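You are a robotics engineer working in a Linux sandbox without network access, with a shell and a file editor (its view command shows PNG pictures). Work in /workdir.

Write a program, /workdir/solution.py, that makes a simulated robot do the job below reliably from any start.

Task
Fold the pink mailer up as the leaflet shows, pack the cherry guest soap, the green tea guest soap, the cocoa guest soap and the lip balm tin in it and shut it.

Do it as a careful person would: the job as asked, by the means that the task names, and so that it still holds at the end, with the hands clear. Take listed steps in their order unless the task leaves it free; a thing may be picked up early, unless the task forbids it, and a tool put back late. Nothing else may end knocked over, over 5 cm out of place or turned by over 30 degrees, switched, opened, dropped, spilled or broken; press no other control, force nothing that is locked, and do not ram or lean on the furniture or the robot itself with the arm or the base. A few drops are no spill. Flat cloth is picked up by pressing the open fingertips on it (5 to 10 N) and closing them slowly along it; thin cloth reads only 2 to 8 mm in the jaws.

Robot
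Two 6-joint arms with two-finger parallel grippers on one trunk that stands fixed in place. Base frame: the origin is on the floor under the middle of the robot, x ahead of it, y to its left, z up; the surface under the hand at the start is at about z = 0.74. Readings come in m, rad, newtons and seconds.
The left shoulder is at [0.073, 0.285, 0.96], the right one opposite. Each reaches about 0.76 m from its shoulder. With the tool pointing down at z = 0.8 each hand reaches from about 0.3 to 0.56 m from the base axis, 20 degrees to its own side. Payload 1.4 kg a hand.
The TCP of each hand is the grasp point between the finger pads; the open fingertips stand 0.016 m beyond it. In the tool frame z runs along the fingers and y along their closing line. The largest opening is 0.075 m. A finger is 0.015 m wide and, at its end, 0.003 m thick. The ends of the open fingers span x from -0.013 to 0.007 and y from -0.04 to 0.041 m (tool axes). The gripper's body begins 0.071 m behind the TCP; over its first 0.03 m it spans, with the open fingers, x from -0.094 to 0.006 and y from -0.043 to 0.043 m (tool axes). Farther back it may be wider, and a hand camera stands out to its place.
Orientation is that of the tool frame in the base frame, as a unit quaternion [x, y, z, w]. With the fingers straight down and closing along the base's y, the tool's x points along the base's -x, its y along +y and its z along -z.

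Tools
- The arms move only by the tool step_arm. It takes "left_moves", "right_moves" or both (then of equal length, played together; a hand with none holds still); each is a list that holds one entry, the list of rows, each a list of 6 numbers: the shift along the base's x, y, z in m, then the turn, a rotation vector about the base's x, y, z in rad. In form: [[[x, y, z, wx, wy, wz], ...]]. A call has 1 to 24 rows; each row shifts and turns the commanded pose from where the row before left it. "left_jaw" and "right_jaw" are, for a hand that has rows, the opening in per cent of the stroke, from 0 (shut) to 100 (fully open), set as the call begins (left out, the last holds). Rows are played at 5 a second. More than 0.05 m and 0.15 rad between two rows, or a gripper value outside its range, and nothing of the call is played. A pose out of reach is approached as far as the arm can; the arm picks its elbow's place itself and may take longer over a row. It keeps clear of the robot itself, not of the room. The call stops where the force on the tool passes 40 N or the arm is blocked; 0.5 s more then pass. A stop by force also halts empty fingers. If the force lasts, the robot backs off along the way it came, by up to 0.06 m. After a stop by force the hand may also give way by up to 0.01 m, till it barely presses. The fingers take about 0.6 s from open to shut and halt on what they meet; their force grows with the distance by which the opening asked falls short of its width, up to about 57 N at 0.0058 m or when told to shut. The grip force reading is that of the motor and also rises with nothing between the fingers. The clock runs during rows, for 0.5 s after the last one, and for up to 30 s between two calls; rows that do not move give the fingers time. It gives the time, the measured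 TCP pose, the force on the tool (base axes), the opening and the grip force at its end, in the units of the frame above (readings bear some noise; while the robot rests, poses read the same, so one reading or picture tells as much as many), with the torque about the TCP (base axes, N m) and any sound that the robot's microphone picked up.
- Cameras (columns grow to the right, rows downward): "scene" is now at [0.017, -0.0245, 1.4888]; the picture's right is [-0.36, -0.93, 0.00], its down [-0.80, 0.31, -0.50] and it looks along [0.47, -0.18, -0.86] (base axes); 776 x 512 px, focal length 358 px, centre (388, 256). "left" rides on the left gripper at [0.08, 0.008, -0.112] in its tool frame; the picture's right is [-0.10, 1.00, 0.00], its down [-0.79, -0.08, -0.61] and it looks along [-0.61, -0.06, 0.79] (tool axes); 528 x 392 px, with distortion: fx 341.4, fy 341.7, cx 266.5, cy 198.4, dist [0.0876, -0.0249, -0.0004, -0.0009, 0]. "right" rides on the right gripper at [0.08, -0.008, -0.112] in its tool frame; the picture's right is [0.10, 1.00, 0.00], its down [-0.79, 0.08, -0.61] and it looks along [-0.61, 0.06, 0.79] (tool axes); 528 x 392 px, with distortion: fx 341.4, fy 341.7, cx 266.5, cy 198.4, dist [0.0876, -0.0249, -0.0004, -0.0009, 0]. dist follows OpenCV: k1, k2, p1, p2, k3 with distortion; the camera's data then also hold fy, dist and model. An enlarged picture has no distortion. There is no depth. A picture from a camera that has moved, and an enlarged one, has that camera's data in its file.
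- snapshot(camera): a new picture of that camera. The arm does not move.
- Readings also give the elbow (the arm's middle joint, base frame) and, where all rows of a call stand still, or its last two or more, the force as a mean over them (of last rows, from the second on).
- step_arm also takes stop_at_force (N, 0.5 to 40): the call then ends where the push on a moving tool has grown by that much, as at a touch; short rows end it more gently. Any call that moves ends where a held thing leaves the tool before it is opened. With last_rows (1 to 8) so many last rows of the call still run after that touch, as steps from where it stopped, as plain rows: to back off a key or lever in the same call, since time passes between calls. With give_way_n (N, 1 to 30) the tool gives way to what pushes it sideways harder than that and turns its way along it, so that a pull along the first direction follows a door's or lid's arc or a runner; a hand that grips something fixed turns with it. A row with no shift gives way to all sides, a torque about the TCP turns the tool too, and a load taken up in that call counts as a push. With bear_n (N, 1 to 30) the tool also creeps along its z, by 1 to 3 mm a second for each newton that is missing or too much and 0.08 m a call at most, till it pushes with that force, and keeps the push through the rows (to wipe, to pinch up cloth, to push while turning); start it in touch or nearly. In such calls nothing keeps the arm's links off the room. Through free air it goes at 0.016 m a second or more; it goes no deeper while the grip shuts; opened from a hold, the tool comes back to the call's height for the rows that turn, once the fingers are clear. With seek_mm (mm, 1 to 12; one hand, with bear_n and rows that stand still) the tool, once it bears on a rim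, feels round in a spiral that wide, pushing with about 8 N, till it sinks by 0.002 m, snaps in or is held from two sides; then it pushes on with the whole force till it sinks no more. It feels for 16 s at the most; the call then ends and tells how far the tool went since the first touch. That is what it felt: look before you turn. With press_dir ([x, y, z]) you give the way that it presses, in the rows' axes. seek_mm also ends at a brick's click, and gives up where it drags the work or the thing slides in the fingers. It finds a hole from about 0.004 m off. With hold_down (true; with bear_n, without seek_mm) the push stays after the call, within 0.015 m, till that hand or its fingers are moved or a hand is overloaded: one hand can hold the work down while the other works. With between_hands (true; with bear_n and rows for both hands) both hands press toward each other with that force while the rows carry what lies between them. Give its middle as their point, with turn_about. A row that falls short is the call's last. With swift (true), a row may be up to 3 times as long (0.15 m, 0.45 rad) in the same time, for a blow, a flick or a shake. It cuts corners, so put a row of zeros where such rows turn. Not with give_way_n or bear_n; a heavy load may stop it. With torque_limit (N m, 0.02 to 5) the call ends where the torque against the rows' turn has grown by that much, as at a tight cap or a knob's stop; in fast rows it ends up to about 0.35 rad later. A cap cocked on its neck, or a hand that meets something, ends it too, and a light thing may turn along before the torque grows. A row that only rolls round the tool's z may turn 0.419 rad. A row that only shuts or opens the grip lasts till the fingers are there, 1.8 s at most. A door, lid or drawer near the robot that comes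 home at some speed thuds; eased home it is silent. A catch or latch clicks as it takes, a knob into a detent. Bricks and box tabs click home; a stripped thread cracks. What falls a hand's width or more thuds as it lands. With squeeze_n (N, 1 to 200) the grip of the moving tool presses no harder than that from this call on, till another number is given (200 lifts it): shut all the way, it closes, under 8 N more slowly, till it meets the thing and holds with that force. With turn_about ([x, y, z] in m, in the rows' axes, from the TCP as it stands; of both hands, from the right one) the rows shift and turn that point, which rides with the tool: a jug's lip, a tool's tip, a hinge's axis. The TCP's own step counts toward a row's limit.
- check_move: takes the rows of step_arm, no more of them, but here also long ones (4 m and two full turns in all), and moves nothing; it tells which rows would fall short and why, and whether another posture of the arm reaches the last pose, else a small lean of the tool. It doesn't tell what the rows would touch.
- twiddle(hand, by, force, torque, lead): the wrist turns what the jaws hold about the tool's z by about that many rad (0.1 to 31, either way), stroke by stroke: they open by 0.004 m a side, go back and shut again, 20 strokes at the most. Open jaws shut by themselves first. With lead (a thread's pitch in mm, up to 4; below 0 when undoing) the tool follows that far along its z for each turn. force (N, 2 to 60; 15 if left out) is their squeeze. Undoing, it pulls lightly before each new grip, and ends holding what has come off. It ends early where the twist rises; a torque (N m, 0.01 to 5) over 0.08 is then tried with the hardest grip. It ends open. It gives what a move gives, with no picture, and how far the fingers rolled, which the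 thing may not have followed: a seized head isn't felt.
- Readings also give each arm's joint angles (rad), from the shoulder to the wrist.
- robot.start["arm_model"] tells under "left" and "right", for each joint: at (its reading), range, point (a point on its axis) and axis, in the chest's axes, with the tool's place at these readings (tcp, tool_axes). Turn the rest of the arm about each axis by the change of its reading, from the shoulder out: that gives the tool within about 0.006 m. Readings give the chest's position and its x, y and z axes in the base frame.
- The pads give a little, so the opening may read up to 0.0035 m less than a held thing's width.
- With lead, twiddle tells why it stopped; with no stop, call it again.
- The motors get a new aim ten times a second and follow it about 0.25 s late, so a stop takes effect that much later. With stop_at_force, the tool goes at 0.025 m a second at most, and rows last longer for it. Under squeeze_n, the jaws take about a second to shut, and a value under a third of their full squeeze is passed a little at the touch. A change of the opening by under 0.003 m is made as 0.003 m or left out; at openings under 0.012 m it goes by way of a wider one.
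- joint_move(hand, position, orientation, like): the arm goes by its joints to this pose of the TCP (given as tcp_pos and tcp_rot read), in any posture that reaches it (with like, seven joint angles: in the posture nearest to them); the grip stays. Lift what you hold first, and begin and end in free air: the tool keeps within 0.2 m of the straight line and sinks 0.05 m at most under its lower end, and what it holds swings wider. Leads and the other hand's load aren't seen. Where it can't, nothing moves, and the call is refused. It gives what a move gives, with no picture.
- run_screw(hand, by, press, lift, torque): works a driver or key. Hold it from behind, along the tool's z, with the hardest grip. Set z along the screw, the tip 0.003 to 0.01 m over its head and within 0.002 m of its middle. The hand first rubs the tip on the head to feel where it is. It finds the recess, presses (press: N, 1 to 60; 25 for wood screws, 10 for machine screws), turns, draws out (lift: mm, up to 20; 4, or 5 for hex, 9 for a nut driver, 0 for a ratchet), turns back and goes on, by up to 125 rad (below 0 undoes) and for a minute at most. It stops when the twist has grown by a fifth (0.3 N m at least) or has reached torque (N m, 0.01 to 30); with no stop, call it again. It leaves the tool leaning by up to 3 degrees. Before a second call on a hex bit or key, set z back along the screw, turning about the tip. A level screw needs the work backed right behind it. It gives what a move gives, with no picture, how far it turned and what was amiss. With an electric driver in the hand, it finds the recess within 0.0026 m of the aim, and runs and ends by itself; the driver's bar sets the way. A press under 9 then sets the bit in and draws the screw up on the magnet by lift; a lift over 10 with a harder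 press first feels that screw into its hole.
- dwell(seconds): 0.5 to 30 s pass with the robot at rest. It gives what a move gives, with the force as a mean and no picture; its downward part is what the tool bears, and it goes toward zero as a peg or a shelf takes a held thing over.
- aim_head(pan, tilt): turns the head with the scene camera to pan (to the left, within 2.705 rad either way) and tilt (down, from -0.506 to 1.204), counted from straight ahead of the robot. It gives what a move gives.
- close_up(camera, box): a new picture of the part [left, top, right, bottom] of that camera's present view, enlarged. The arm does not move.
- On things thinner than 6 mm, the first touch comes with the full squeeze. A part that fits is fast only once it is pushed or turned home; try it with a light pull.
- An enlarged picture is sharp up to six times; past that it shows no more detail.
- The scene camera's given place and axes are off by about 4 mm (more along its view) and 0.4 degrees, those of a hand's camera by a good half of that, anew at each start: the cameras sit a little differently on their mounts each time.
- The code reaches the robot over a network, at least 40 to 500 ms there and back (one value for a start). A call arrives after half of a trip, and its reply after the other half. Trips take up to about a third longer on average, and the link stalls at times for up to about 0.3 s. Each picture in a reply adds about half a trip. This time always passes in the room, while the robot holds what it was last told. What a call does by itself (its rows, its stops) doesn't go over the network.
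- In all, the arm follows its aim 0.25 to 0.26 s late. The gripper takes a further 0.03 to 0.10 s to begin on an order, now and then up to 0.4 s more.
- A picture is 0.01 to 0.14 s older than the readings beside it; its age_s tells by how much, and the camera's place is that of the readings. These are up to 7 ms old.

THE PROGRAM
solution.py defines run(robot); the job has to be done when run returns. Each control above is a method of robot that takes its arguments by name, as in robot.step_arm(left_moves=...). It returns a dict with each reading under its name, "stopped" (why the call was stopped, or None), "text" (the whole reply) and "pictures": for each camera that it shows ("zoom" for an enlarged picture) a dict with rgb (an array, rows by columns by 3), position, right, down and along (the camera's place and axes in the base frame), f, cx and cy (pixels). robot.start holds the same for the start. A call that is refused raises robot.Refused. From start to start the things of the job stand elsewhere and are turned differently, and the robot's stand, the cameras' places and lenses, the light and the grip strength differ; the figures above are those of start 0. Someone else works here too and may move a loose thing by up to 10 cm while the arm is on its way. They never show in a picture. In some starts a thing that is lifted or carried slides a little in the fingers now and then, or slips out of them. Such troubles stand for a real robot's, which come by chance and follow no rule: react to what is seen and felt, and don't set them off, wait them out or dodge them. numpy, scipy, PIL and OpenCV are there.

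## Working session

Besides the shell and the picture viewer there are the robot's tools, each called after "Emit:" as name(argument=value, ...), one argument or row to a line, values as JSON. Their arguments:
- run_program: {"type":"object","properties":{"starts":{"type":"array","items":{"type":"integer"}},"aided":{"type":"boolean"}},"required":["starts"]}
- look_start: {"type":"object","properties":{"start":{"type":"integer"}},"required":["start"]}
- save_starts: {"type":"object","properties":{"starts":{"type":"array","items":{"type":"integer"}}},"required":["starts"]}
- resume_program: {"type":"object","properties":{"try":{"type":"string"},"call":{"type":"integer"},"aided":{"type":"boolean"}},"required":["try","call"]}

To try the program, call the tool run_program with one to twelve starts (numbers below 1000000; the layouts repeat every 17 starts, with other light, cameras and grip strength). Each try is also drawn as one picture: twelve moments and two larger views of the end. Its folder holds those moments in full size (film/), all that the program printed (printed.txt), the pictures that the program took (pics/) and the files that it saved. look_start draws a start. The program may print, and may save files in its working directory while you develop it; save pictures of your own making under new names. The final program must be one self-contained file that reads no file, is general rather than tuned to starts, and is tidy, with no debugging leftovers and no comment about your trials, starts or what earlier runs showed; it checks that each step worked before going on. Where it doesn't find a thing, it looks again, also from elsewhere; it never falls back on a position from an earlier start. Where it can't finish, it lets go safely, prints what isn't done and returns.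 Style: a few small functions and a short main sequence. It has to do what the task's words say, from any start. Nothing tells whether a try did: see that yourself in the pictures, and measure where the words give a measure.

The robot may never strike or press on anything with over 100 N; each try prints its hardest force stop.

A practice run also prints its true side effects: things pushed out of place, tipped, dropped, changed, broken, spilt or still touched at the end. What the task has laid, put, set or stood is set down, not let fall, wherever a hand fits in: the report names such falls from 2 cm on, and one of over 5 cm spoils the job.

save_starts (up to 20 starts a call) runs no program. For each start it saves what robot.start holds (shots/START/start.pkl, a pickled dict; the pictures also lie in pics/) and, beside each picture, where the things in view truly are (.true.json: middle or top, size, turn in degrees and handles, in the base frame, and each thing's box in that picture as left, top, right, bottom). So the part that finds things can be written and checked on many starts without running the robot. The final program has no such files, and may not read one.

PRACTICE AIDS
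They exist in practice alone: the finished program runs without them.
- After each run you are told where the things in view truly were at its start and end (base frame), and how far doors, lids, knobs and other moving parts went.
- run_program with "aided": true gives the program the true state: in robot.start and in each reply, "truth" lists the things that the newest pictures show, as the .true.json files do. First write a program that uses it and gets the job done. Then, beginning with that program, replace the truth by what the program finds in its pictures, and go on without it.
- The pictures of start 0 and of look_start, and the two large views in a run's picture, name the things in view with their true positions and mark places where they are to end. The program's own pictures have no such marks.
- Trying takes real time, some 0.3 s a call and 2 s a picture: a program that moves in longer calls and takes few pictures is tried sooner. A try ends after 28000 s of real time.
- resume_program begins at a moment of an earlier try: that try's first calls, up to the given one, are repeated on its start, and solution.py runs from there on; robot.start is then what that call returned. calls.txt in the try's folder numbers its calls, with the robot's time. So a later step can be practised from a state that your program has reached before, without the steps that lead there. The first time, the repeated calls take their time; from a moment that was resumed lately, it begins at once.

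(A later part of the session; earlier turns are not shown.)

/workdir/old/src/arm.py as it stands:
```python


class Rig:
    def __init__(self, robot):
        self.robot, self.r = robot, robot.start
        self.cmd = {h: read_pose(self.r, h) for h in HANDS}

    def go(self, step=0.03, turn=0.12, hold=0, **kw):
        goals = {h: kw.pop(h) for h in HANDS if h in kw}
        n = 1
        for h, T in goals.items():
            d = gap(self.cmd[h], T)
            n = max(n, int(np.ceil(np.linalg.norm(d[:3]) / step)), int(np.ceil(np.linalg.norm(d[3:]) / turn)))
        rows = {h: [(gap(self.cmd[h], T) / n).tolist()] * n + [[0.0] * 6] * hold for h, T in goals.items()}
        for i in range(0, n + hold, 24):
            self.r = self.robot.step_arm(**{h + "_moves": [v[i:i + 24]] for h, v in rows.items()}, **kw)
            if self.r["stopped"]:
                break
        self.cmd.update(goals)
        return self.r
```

View /workdir/pics/m.png

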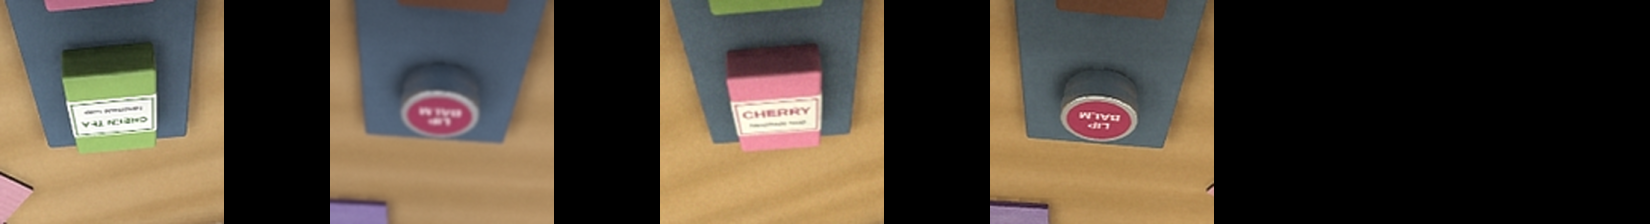

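```bash
cd /workdir
tail -14 runs/101_start14/log.txt | cut -c1-190; grep -v "2nd" runs/102_start14/log.txt | head -44 | cut -c1-170; cat runs/*/log.txt | grep -o "STOP .*" | cut -c1-75 | sed 's/[0-9.]\+/#/g' | sort | uniq -c | sort -rn | head -8
```

```text
   sweep right cost 5.9 0.3s 
       lean 50 to 80 x167 [ 34.3  22.7  34.6   6.  254.2] 
       lean 50 to 80 x167 [ 34.3  28.3  56.3   9.6 247.9] 
       lean 50 to 80 x176 [ 34.6  27.2  77.4  10.9 237.9] 
       lean 50 to 80 x176 [ 35.8  51.  103.5  11.2 211.6] 
       lean 50 to 80 x176 [ 36.7  68.1 116.1  18.8 180. ]
189  r[ -22.9 -242.7   50.3] P[-1.3 -3.1  2. ] ri=-1 rt=-1.3 ro=7.1 M([0.417, -0.095, 0.76], -110.0, 10)
190  r[ -18.9 -210.7   23.5] P[-0.2 -0.1 -0.1] 
191 down l[-69.6  31.4  41.6] P[  0.1   0.2 -12.6] w2.5/60 ri=3.4 rt=3.8 lo=89.5 ro=18.4 rbe=72.8 M([0.415, -0.097, 0.742], -110.0, 0)
192 up l[-68.8  30.8  42.1] P[  0.7  -1.5 -14.2] w2.5/59 r[ -20.  -203.8   39.5] P[-1.2 -1.8  2.8] ri=8.6 rt=9.5 ro=19.6
193 up l[-69.7  30.8  42.1] P[  0.7  -1.6 -14. ] w2.5/59 r[ -18.7 -194.5   60.2] P[-0.8  0.1  1.3] ri=12.4 F=85.7 rt=13.9 ro=24.3 rfe=74.1 rbe=74 M([0.415, -0.097, 0.741], -110.0, 0)
194 up l[-70.2  30.7  41.8] P[  0.6  -1.6 -13.5] w2.5/59 r[ -18.6 -165.7   85.4] P[-0.2  2.6  0.1] ri=13.2 F=85.2 rt=45.9 ro=27.9 rfe=75.4 rbe=74.8
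195 up l[-69.7  30.6  41.8] P[  0.5  -1.8 -13.5] w2.5/58 r[ -20.4 -128.1  100.8] P[-0.1  1.9 -1.6] ri=5.5 F=85.9 rt=44.3 rfe=84.6 ro=55.6 M([0.415, -0.097, 0.742], -110.0, 0)
196 look  
197 turn r[   9.  -152.3   87.7] P[ 3.3  2.5 -5. ] ri=3 rt=35.2 ro=48.5 rfe=83.4 rbe=83.8 M([0.415, -0.097, 0.742], -110.0, 0)
         [48.5, 35.2, 3.0] palm [ -50.4 -173.4  147.9] pitch 42.9
198  r[  10.3 -148.5   56. ] P[ 4.5  4.8 -8.8] ri=4.5 rt=51.7 ro=46 M([0.415, -0.097, 0.741], -110.0, 0)
199 wall r[ 22.2 -96.2  72. ] P[  7.1   8.3 -14.7] rt=43.4 ri=1.5 F=86.8 ro=87.4 rbe=89.3 rfe=89.3 M([0.421, -0.091, 0.741], -107.0, 0)
         [87.4, 43.4, 1.5] palm [ -42.1 -114.2  128.1] pitch 46.3
200  r[   7.7 -109.2   97. ] P[-1.7 -0.7  3.7] rt=31.8 ro=72.7 rfe=87.6 rbe=87.6 M([0.42, -0.091, 0.742], -107.0, 0)
         [72.7, 31.8, 1.5] palm [ -57.2 -120.1  154.2] pitch 45.3
201  r[  11.8 -144.   100.6] P[ 3.2  0.7 -4.9] w75.0/0 rt=33.4 ro=73.7
         [73.7, 33.4, 1.8] palm [ -54.  -149.1  157.7] pitch 45.2
202 look  ro=73.2
203  r[  14.3 -120.4  102.5] P[0.1 0.5 1.1] w74.8/0 l[-67.   33.7  42.5] P[  0.4  -4.2 -11.7] w2.5/58 ri=2.7 rt=37.4 ro=83.5 rfe=88.8
         [83.5, 37.4, 2.7] palm [ -53.4 -124.9  157.3] pitch 47.1
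204  r[  13.  -108.1   85.8] P[ 0.1  0.4 -0.8] w74.8/0 l[-66.9  34.   42.2] P[  0.2  -3.1 -11.4] w2.5/59 rt=52.2 ri=6.2 ro=90.4 rfe=90 rbe=90 M([0.42, -0.091, 0.741], -10
         [90.4, 52.2, 6.2] palm [ -54.1 -110.1  141.4] pitch 46.5
205  r[  13.3 -104.3   74.4] P[-1.5 -0.2 -0. ] w75.0/0 l[-66.8  34.4  41.8] P[  0.2  -2.1 -11.3] w2.5/59 rt=71.9 ri=9.6
         [90.4, 71.9, 9.6] palm [ -54.  -104.5  129.8] pitch 46.6
206  r[ 15.  -94.5  62.3] P[ 0.5 -0.5 -2.2] w75.0/0 l[-67.1  35.3  41.5] P[  0.2  -1.2 -11.3] w2.5/59 rt=94.3 ro=86.7 rfe=89.2 rbe=89.2
         [86.7, 94.3, 9.6] palm [-52.6 -94.5 117.3] pitch 46.9
207  r[ 21.5 -84.5  56. ] P[ 1.5 -0.7 -3.9] w75.0/0 l[-67.1  35.3  41.5] P[  0.2  -1.2 -11.3] w2.5/59 rt=93.5 ri=14.7 ro=86
         [86.0, 93.5, 14.7] palm [-47.7 -86.2 109.1] pitch 48.5
208 look  
209  r[ 27.  -86.1  40.7] P[ 0.3 -1.6 -2.1] w66.1/1 rt=89.6 ri=37.5 ro=87.2
         [87.2, 89.6, 37.5] palm [-43.8 -87.4  91.6] pitch 50.4
210  r[ 25.2 -91.2  31.5] P[-0.1 -1.8 -2. ] w56.3/1 ro=88.7 ri=44.6 rt=98 M([0.42, -0.092, 0.741], -108.0, 0)
         [88.7, 98.0, 44.6] palm [-45.6 -91.5  82.5] pitch 50.3
211  r[ 23.7 -92.1  28.1] P[ 1.3 -1.5 -4.1] w44.4/1 ri=52.9 M([0.419, -0.092, 0.741], -108.0, 0)
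         [88.8, 98.1, 52.9] palm [-47.  -92.3  79.2] pitch 50.2
212  r[ 21.6 -93.1  21.3] P[ 3.6 -1.1 -7. ] w33.4/1 ri=62.8 M([0.418, -0.093, 0.741], -109.0, 0)
         [89.1, 98.1, 62.8] palm [-48.7 -92.8  73. ] pitch 49.7
213  r[ 21.8 -93.2  20.9] P[ 3.7 -1.4 -7.2] w33.6/1  M([0.418, -0.093, 0.742], -109.0, 0)
         [89.1, 98.1, 62.8] palm [-48.5 -93.7  72.5] pitch 49.8
214 near r[ 19.4 -99.9  21.2] P[ 4.  -0.4 -6. ] w13.3/10 ri=104.3 ro=90.1 rbe=89.7 rt=70.2 rfe=89.7 M([0.419, -0.093, 0.741], -109.0, 0)
         [90.1, 70.2, 104.3] palm [-50.8 -99.5  72.8] pitch 49.7
215 shut r[ 18.5 -99.8  21.5] P[ 1.4  0.2 -2.2] w8.5/36 ri=111.2 rt=68.8
         [90.0, 68.8, 111.2] palm [-51.9 -99.4  73. ] pitch 49.9
216 N14 r[  17.3 -100.6   23.6] P[ 2.7  0.  -5.5] w8.5/35 F=88.3 M([0.419, -0.093, 0.744], -109.0, 2)
         [90.2, 69.0, 111.0] palm [-55.3 -99.7  71.9] pitch 52.5
217 N24 r[  17.2 -101.1   24. ] P[ 3.8 -0.4 -8.1] w8.5/36 F=88.7
         [90.3, 69.1, 110.9] palm [ -55.8 -100.1   71.7] pitch 52.9
218 N34 r[  17.6 -102.2   24.3] P[ 4.  -0.8 -9. ] w8.5/35 ri=110.7 rt=69.3 M([0.419, -0.093, 0.744], -109.0, 3)
         [90.3, 69.3, 110.7] palm [ -55.6 -100.9   71.7] pitch 53.2
219 N44 r[  17.9 -103.    24.8] P[  4.8  -1.2 -10.1] w8.7/35 ri=110 rt=70 M([0.419, -0.093, 0.745], -109.0, 3)
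         [90.3, 70.0, 110.0] palm [ -55.7 -101.2   71.6] pitch 53.6
220 N54 r[  18.1 -103.2   25.3] P[  5.8  -1.6 -10.2] w8.7/36 ri=108.8 rt=71.3 F=89.3
      6 STOP stopped in row # (right hand): the force on the tool passed its limit 
      6 STOP stopped in row # (left hand): the arm was blocked; the commanded pose
      2 STOP stopped in row # (left hand): the held thing left the tool; the comman
      2 STOP stopped in row # (left hand): the force on the tool passed its limit 
      2 STOP stopped in row # (left hand): the arm was blocked (hand on something o
```

```bash
cd /workdir && ls && wc -l src/*.py dev.py vis.py
```

```text
G.pkl
G2.pkl
cal_1.pkl
cal_14.pkl
calfit.py
caltest.py
dev.py
exp.py
fitbody.py
fitcol.py
fitcol2.py
geo.py
last.sh
mont.py
offcal.py
old
pics
runs
shots
solution.py
src
start0
stiff.py
stiff2.py
stiff3.py
t.py
tab.py
topview.py
vis.py
   75 src/a_math.py
  132 src/b_arm.py
   58 src/c_card.py
  149 src/d_eye.py
  113 src/e_rig.py
   64 src/f_sight.py
  464 dev.py
   26 vis.py
 1081 total
```

```bash
cd /workdir && cat src/a_math.py src/b_arm.py src/c_card.py
```

```text
import numpy as np
import cv2
from scipy.optimize import least_squares
from scipy.spatial.transform import Rotation

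X, Y, Z = np.eye(3)
SIDE = {"left": 1, "right": -1}
OTHER = {"left": "right", "right": "left"}
TABLE = 740.0


def spin(v):
    return cv2.Rodrigues(np.asarray(v, float))[0]


def rot(axis, degrees):
    return spin(np.asarray(axis, float) / np.linalg.norm(axis) * np.radians(degrees))


def turns(axis, angle):
    """Rotation matrices about a coordinate axis, for an array of angles in rad."""
    R = np.zeros(np.shape(angle) + (3, 3))
    i, j = (axis + 1) % 3, (axis + 2) % 3
    R[..., axis, axis] = 1
    R[..., i, i] = R[..., j, j] = np.cos(angle)
    R[..., j, i] = np.sin(angle)
    R[..., i, j] = -R[..., j, i]
    return R


def pose(p, R=np.eye(3)):
    T = np.zeros(np.broadcast_shapes(np.shape(p)[:-1], np.shape(R)[:-2]) + (4, 4))
    T[..., :3, :3], T[..., :3, 3], T[..., 3, 3] = R, p, 1
    return T


def inv(T):
    return pose(-T[:3, :3].T @ T[:3, 3], T[:3, :3].T)


def apply(T, p):
    shift = T[..., None, :3, 3] if T.ndim > 2 else T[:3, 3]
    return np.asarray(p, float) @ np.swapaxes(T[..., :3, :3], -1, -2) + shift


def about(point, R):
    """The turn R about a point."""
    return pose(point - R @ np.asarray(point, float), R)


def gap(A, B):
    """The shift and the rotation vector that lead from one pose to another."""
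    return np.r_[B[:3, 3] - A[:3, 3], Rotation.from_matrix(B[:3, :3] @ A[:3, :3].T).as_rotvec()]


def norm(v):
    return np.linalg.norm(v, axis=-1)


def unit(v):
    return v / np.maximum(norm(v), 1e-9)[..., None]


def nudge(x):
    """The pose for a shift and a rotation vector."""
    return pose(x[:3], spin(x[3:6]))


def slide(x, y, degrees):
    """Poses for shifts along the table and turns about the vertical."""
    return pose(np.stack(np.broadcast_arrays(x, y, 0.0), -1), turns(2, np.radians(degrees)))


def grid(*axes):
    return np.stack(np.meshgrid(*axes, indexing="ij"), -1).reshape(-1, len(axes))


# The arms. The working point of a hand is the middle between its fingertips.
DOWN = np.diag([-1.0, 1.0, -1.0])
UPPER, FORE, CRANK, WRIST = 263.93, 245.0, 60.06, 74.73
TIP, TCP = np.array([44.0, 0.0, 181.56]), pose([0, 0, -16.0])
LOW = np.array([-2.583, -1.536, 0.5, -1.536, -1.536, -2.059])
HIGH = np.array([3.019, 2.059, 3.054, 1.536, 1.536, 2.059])
STIFFNESS = np.array([80, 80, 80, 10, 10, 10]) * 1000.0
FRICTION = np.radians([0.3, 0.8, 0.5, 0.5, 0.4, 0.3])
SHELF = np.array([[-1000, -440, 795], [162, 440, 860]])

# Spheres that cover an arm: link (6 hand, 3 wrist, 2 forearm), x, y, z, radius, and whether it rides on a finger.
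# Those with a y have a twin on the other side.
BALLS = [(6, 0, 1, -5, 5, 1), (6, -1, 2, -15, 7, 1), (6, -4, 2, -26, 9, 1), (6, -17, 2, -26, 6, 1), (6, -3, 3, -42, 9, 1),
         (6, -16, 3, -42, 9, 1), (6, -30, 3, -40, 7, 1), (6, -4, 6, -60, 11, 1), (6, -24, 6, -60, 11, 1),
         (6, -46, 6, -58, 10, 1), (6, -6, 10, -80, 13, 1), (6, -35, 10, -78, 13, 1), (6, -62, 10, -76, 13, 1),
         (6, -85, 12, -79, 13, 1), (6, -10, 30, -100, 15, 0), (6, -44, 30, -100, 15, 0), (6, -82, 30, -101, 15, 0),
         (6, -10, 0, -100, 15, 0), (6, -84, 0, -111, 20, 0), (6, -44, 0, -134, 31, 0), (6, -45, 0, -177, 33, 0),
         (6, 84, 0, -137, 20, 0), (6, 45, 0, -140, 10, 0), (6, 10, 0, -140, 10, 0),
         (3, -73, 0, 78, 30, 0), (3, -71, 0, 51, 30, 0), (3, -5, 0, 4, 49, 0),
         (2, -60, 0, 195, 38, 0), (2, -60, 0, 135, 37, 0), (2, -60, 0, 75, 40, 0)]
BALLS = np.array(BALLS + [(k, x, -y, z, r, -f) for k, x, y, z, r, f in BALLS if y], float)
RADII = BALLS[:, 4]
AT_TIP = (BALLS[:, 0] == 6) & (BALLS[:, 3] > -30)


def shoulder(hand):
    return np.array([60.0, 300.0 * SIDE[hand], 960.0])


def chain(hand, q):
    """The frames of the six joints and of the fingertips, for an array of joint angles."""
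    s = SIDE[hand]
    steps = ((shoulder(hand), 2, -s), (20 * X, 1, 1), (UPPER * Z, 1, 1), ([-CRANK, 0, FORE], 1, 1),
             (WRIST * Z, 0, -s), (0 * Z, 2, -s))
    frames = [np.eye(4)]
    for k, (link, axis, sign) in enumerate(steps):
        frames.append(frames[-1] @ pose(link, turns(axis, sign * q[..., k])))
    return frames[1:] + [frames[-1] @ pose(TIP)]


def joints(hand, T):
    """The joint angles for an array of fingertip poses; out of reach, the elbow's angle falls under its range."""
    s, R = SIDE[hand], T[..., :3, :3]
    w = T[..., :3, 3] - R @ TIP - shoulder(hand)
    yaw = np.arctan2(w[..., 1], w[..., 0])
    R = turns(2, -yaw) @ R
    pitch = np.arctan2(R[..., 0, 2], R[..., 2, 2]) % (2 * np.pi)
    R = turns(1, -pitch) @ R
    r, z = norm(w[..., :2]) - 20 - WRIST * np.sin(pitch), w[..., 2] - WRIST * np.cos(pitch)
    fore = np.hypot(FORE, CRANK)
    c = (r * r + z * z - UPPER ** 2 - fore ** 2) / (2 * UPPER * fore)
    bend = np.arccos(np.clip(c, -1, 1))
    q2 = np.arctan2(r, z) - np.arctan2(fore * np.sin(bend), UPPER + fore * np.cos(bend))
    q3 = bend + np.arctan2(CRANK, FORE) - np.maximum(c - 1, 0) * 10
    return np.stack([-s * yaw, q2, q3, pitch - q2 - q3, -s * np.arctan2(-R[..., 1, 2], R[..., 2, 2]),
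                     -s * np.arctan2(-R[..., 0, 1], R[..., 0, 0])], -1)


def jacobian(hand, q, point=(0, 0, 0)):
    """How a point of the hand shifts (three columns) and the hand turns (three more) with each joint."""
    frames, s = chain(hand, q), SIDE[hand]
    axes = np.array([F[:3, :3] @ a for F, a in zip(frames, (-s * Z, Y, Y, Y, -s * X, -s * Z))])
    return np.c_[np.cross(axes, apply(frames[6], point) - np.array(frames)[:6, :3, 3]), axes]


def spheres(hand, q, opening):
    frames, local = chain(hand, q), BALLS[:, 1:4] + np.outer(BALLS[:, 5], Y) * opening / 2
    centres = np.zeros(q.shape[:-1] + (len(BALLS), 3), np.float32)
    for k in (2, 3, 6):
        on = BALLS[:, 0] == k
        centres[..., on, :] = local[on] @ np.swapaxes(frames[k][..., :3, :3], -1, -2) + frames[k][..., None, :3, 3]
    return centres


def shelf_gap(centres):
    to_shelf = norm(np.maximum(0, np.maximum(SHELF[0] - centres, centres - SHELF[1])))
    return (np.minimum(to_shelf, norm(abs(centres) - shoulder("left")) - 62) - RADII).min(-1)


def arm_gap(a, b):
    d = (a * a).sum(-1)[..., :, None] + (b * b).sum(-1)[..., None, :] - 2 * a @ np.swapaxes(b, -1, -2)
    return (np.sqrt(np.maximum(d, 0)) - RADII[:, None] - RADII).min((-1, -2))


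class Arm:
    """One arm: its joints as read and as commanded, and the errors between what is read and what is true."""

    def __init__(self, hand, reply):
        self.hand, self.errors = hand, np.zeros(17)
        self.read(reply)
        self.aim = self.q
        self.mount = TCP @ inv(self.tcp) @ camera_pose(reply["pictures"][hand])

    def read(self, reply):
        R = Rotation.from_quat(reply[self.hand + "_tcp_rot"]).as_matrix()
        self.tcp = pose(np.array(reply[self.hand + "_tcp_pos"]) * 1000, R)
        self.q = joints(self.hand, self.tcp @ inv(TCP))
        self.opening = max(reply[self.hand + "_width"] * 1000, 0)

    def stand(self, errors=None):
        e = self.errors if errors is None else errors
        return pose(e[12:15]) @ about(shoulder(self.hand), spin([e[15], e[16], 0]))

    def tip(self, q=None, errors=None):
        e = self.errors if errors is None else errors
        return self.stand(e) @ chain(self.hand, (self.q if q is None else q) + e[:6])[6]

    def camera(self, q=None, errors=None):
        return self.tip(q, errors) @ self.mount @ nudge((self.errors if errors is None else errors)[6:12])

    def solve(self, T):
        return joints(self.hand, inv(self.stand()) @ T) - self.errors[:6]

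    def balls(self, q, opening):
        return apply(self.stand(), spheres(self.hand, q + self.errors[:6], opening))

    def body(self):
        """Spheres (rows of centre and radius) around the whole arm as it stands."""
        frames = chain(self.hand, self.q)
        upper = np.linspace(frames[1][:3, 3], frames[2][:3, 3], 7)
        return np.r_[np.c_[self.balls(self.q, self.opening), RADII], np.c_[upper, np.full(7, 45)]]

    def leaning(self, q, force, point=(0, 0, 0), torque=(0, 0, 0)):
        """The command that makes the soft joints rest at q while the hand pushes with this force."""
        return q + jacobian(self.hand, q, point) @ np.r_[force, torque] / STIFFNESS

    def push(self):
        """The force with which the fingertips push, from how far the joints trail their command."""
        J = jacobian(self.hand, self.q)[:, :3]
        return np.linalg.lstsq(J / (STIFFNESS * FRICTION)[:, None], (self.aim - self.q) / FRICTION, rcond=None)[0]


# The mailer as a flat drawing: x toward the lid, y to the left, from the middle of its floor.
# A panel is given by its parent, a point on its crease, the axis about which it folds up, and its outline.
CARD = 3.0
EAR = [(67.3, 100), (67.3, 156.8), (70.5, 160), (109.8, 160), (122.7, 137), (125.5, 100)]
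PANELS = {
    "base": (None, None, None, [(-64, -103.2), (-64, 103.2), (64, 103.2), (64, -103.2)]),
    "front": ("base", (-64, 0), Y, [(-64, -101.3), (-127, -101.3), (-127, -10.3), (-121.5, -9), (-118, -5.5), (-116.5, 0),
                                    (-118, 5.5), (-121.5, 9), (-127, 10.3), (-127, 101.3), (-64, 101.3)]),
    "back": ("base", (64, 0), -Y, [(64, -101.3), (64, 101.3), (127.3, 101.3), (127.3, -101.3)]),
    "lid": ("back", (127.3, 0), -Y, [(127.3, -93.7), (127.3, 93.7), (252, 93.7), (252, -93.7)]),
    "tuck": ("lid", (251, 0), -Y, [(251, -88.3), (251, 88.3), (288, 88.3), (296, 86.7), (303, 82), (307.8, 75), (309.5, 67),
                                   (309.5, -67), (307.8, -75), (303, -82), (296, -86.7), (288, -88.3)]),
}
for _h, _s in SIDE.items():
    for _name, _parent, _v, _shape in (
            ("front ear", "front", 99.8, [(-u, v) for u, v in EAR]),
            ("back ear", "back", 99.8, EAR),
            ("outer", "base", 103.2, [(-64.2, 103.2), (-65.3, 110), (-65.3, 167.6), (65.3, 167.6), (65.3, 110), (64.2, 103.2)]),
            ("top", _h + " outer", 166.4, [(-61.3, 166.4), (-61.2, 173.1), (61.2, 173.1), (61.3, 166.4)]),
            ("inner", _h + " top", 173.1, [(-61.2, 173.1), (-58.2, 234.5), (58.2, 234.5), (61.2, 173.1)]),
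            ("wing", "lid", 91.4, [(129.8, 91.4), (131, 102), (135.5, 111), (143, 120), (153, 129), (166, 138), (182, 147),
                                   (226.2, 147), (246, 91.4)])):
        PANELS[f"{_h} {_name}"] = (_parent, (0, _s * _v), _s * X, [(u, _s * v) for u, v in _shape])
SLOTS = [[(a * 20.5, b * 95), (a * 20.5, b * 99.5), (a * 47, b * 99.5), (a * 47, b * 95)] for a in (1, -1) for b in (1, -1)]


def frames(M, angles):
    """Where each panel's part of the flat drawing lies, with the floor at M and the creases at these angles."""
    out = {}
    for name, (parent, at, axis, _) in PANELS.items():
        out[name] = out[parent] @ about([*at, CARD / 2], rot(axis, angles.get(name, 0.0))) if parent else M
    return out


def hull(outline, tolerance):
    return cv2.approxPolyDP(cv2.convexHull(np.float32(outline), clockwise=False), tolerance, True)[:, 0].astype(float)


def prism(outline, low, high, tolerance=2.0):
    """The bounding planes (rows of normal and offset) of a convex prism: at least eight sides, then its two faces."""
    corners = hull(outline, tolerance)
    d = np.roll(corners, -1, 0) - corners
    n = np.c_[d[:, 1], -d[:, 0]] / norm(d)[:, None]
    sides = np.c_[n, np.zeros(len(n)), -(n @ np.array(outline).T).max(1)]
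    return np.r_[sides[np.arange(max(len(n), 8)) % len(n)], [[0, 0, -1, low], [0, 0, 1, -high]]]


PRISMS = {name: prism(panel[3], 0, CARD) for name, panel in PANELS.items()}


def solid_gap(centres, radii, planes):
    """The least distance between the spheres and the prisms."""
    planes = np.float32(planes).transpose(1, 0, 2)
    d = planes[..., :3] @ np.float32(centres).reshape(-1, 3).T + planes[..., 3:]
    d = np.hypot(np.maximum(d[:8].max(0), 0), np.maximum(d[8:].max(0), 0)).min(0)
    return (d.reshape(centres.shape[:-1]) - radii).min(-1)
```

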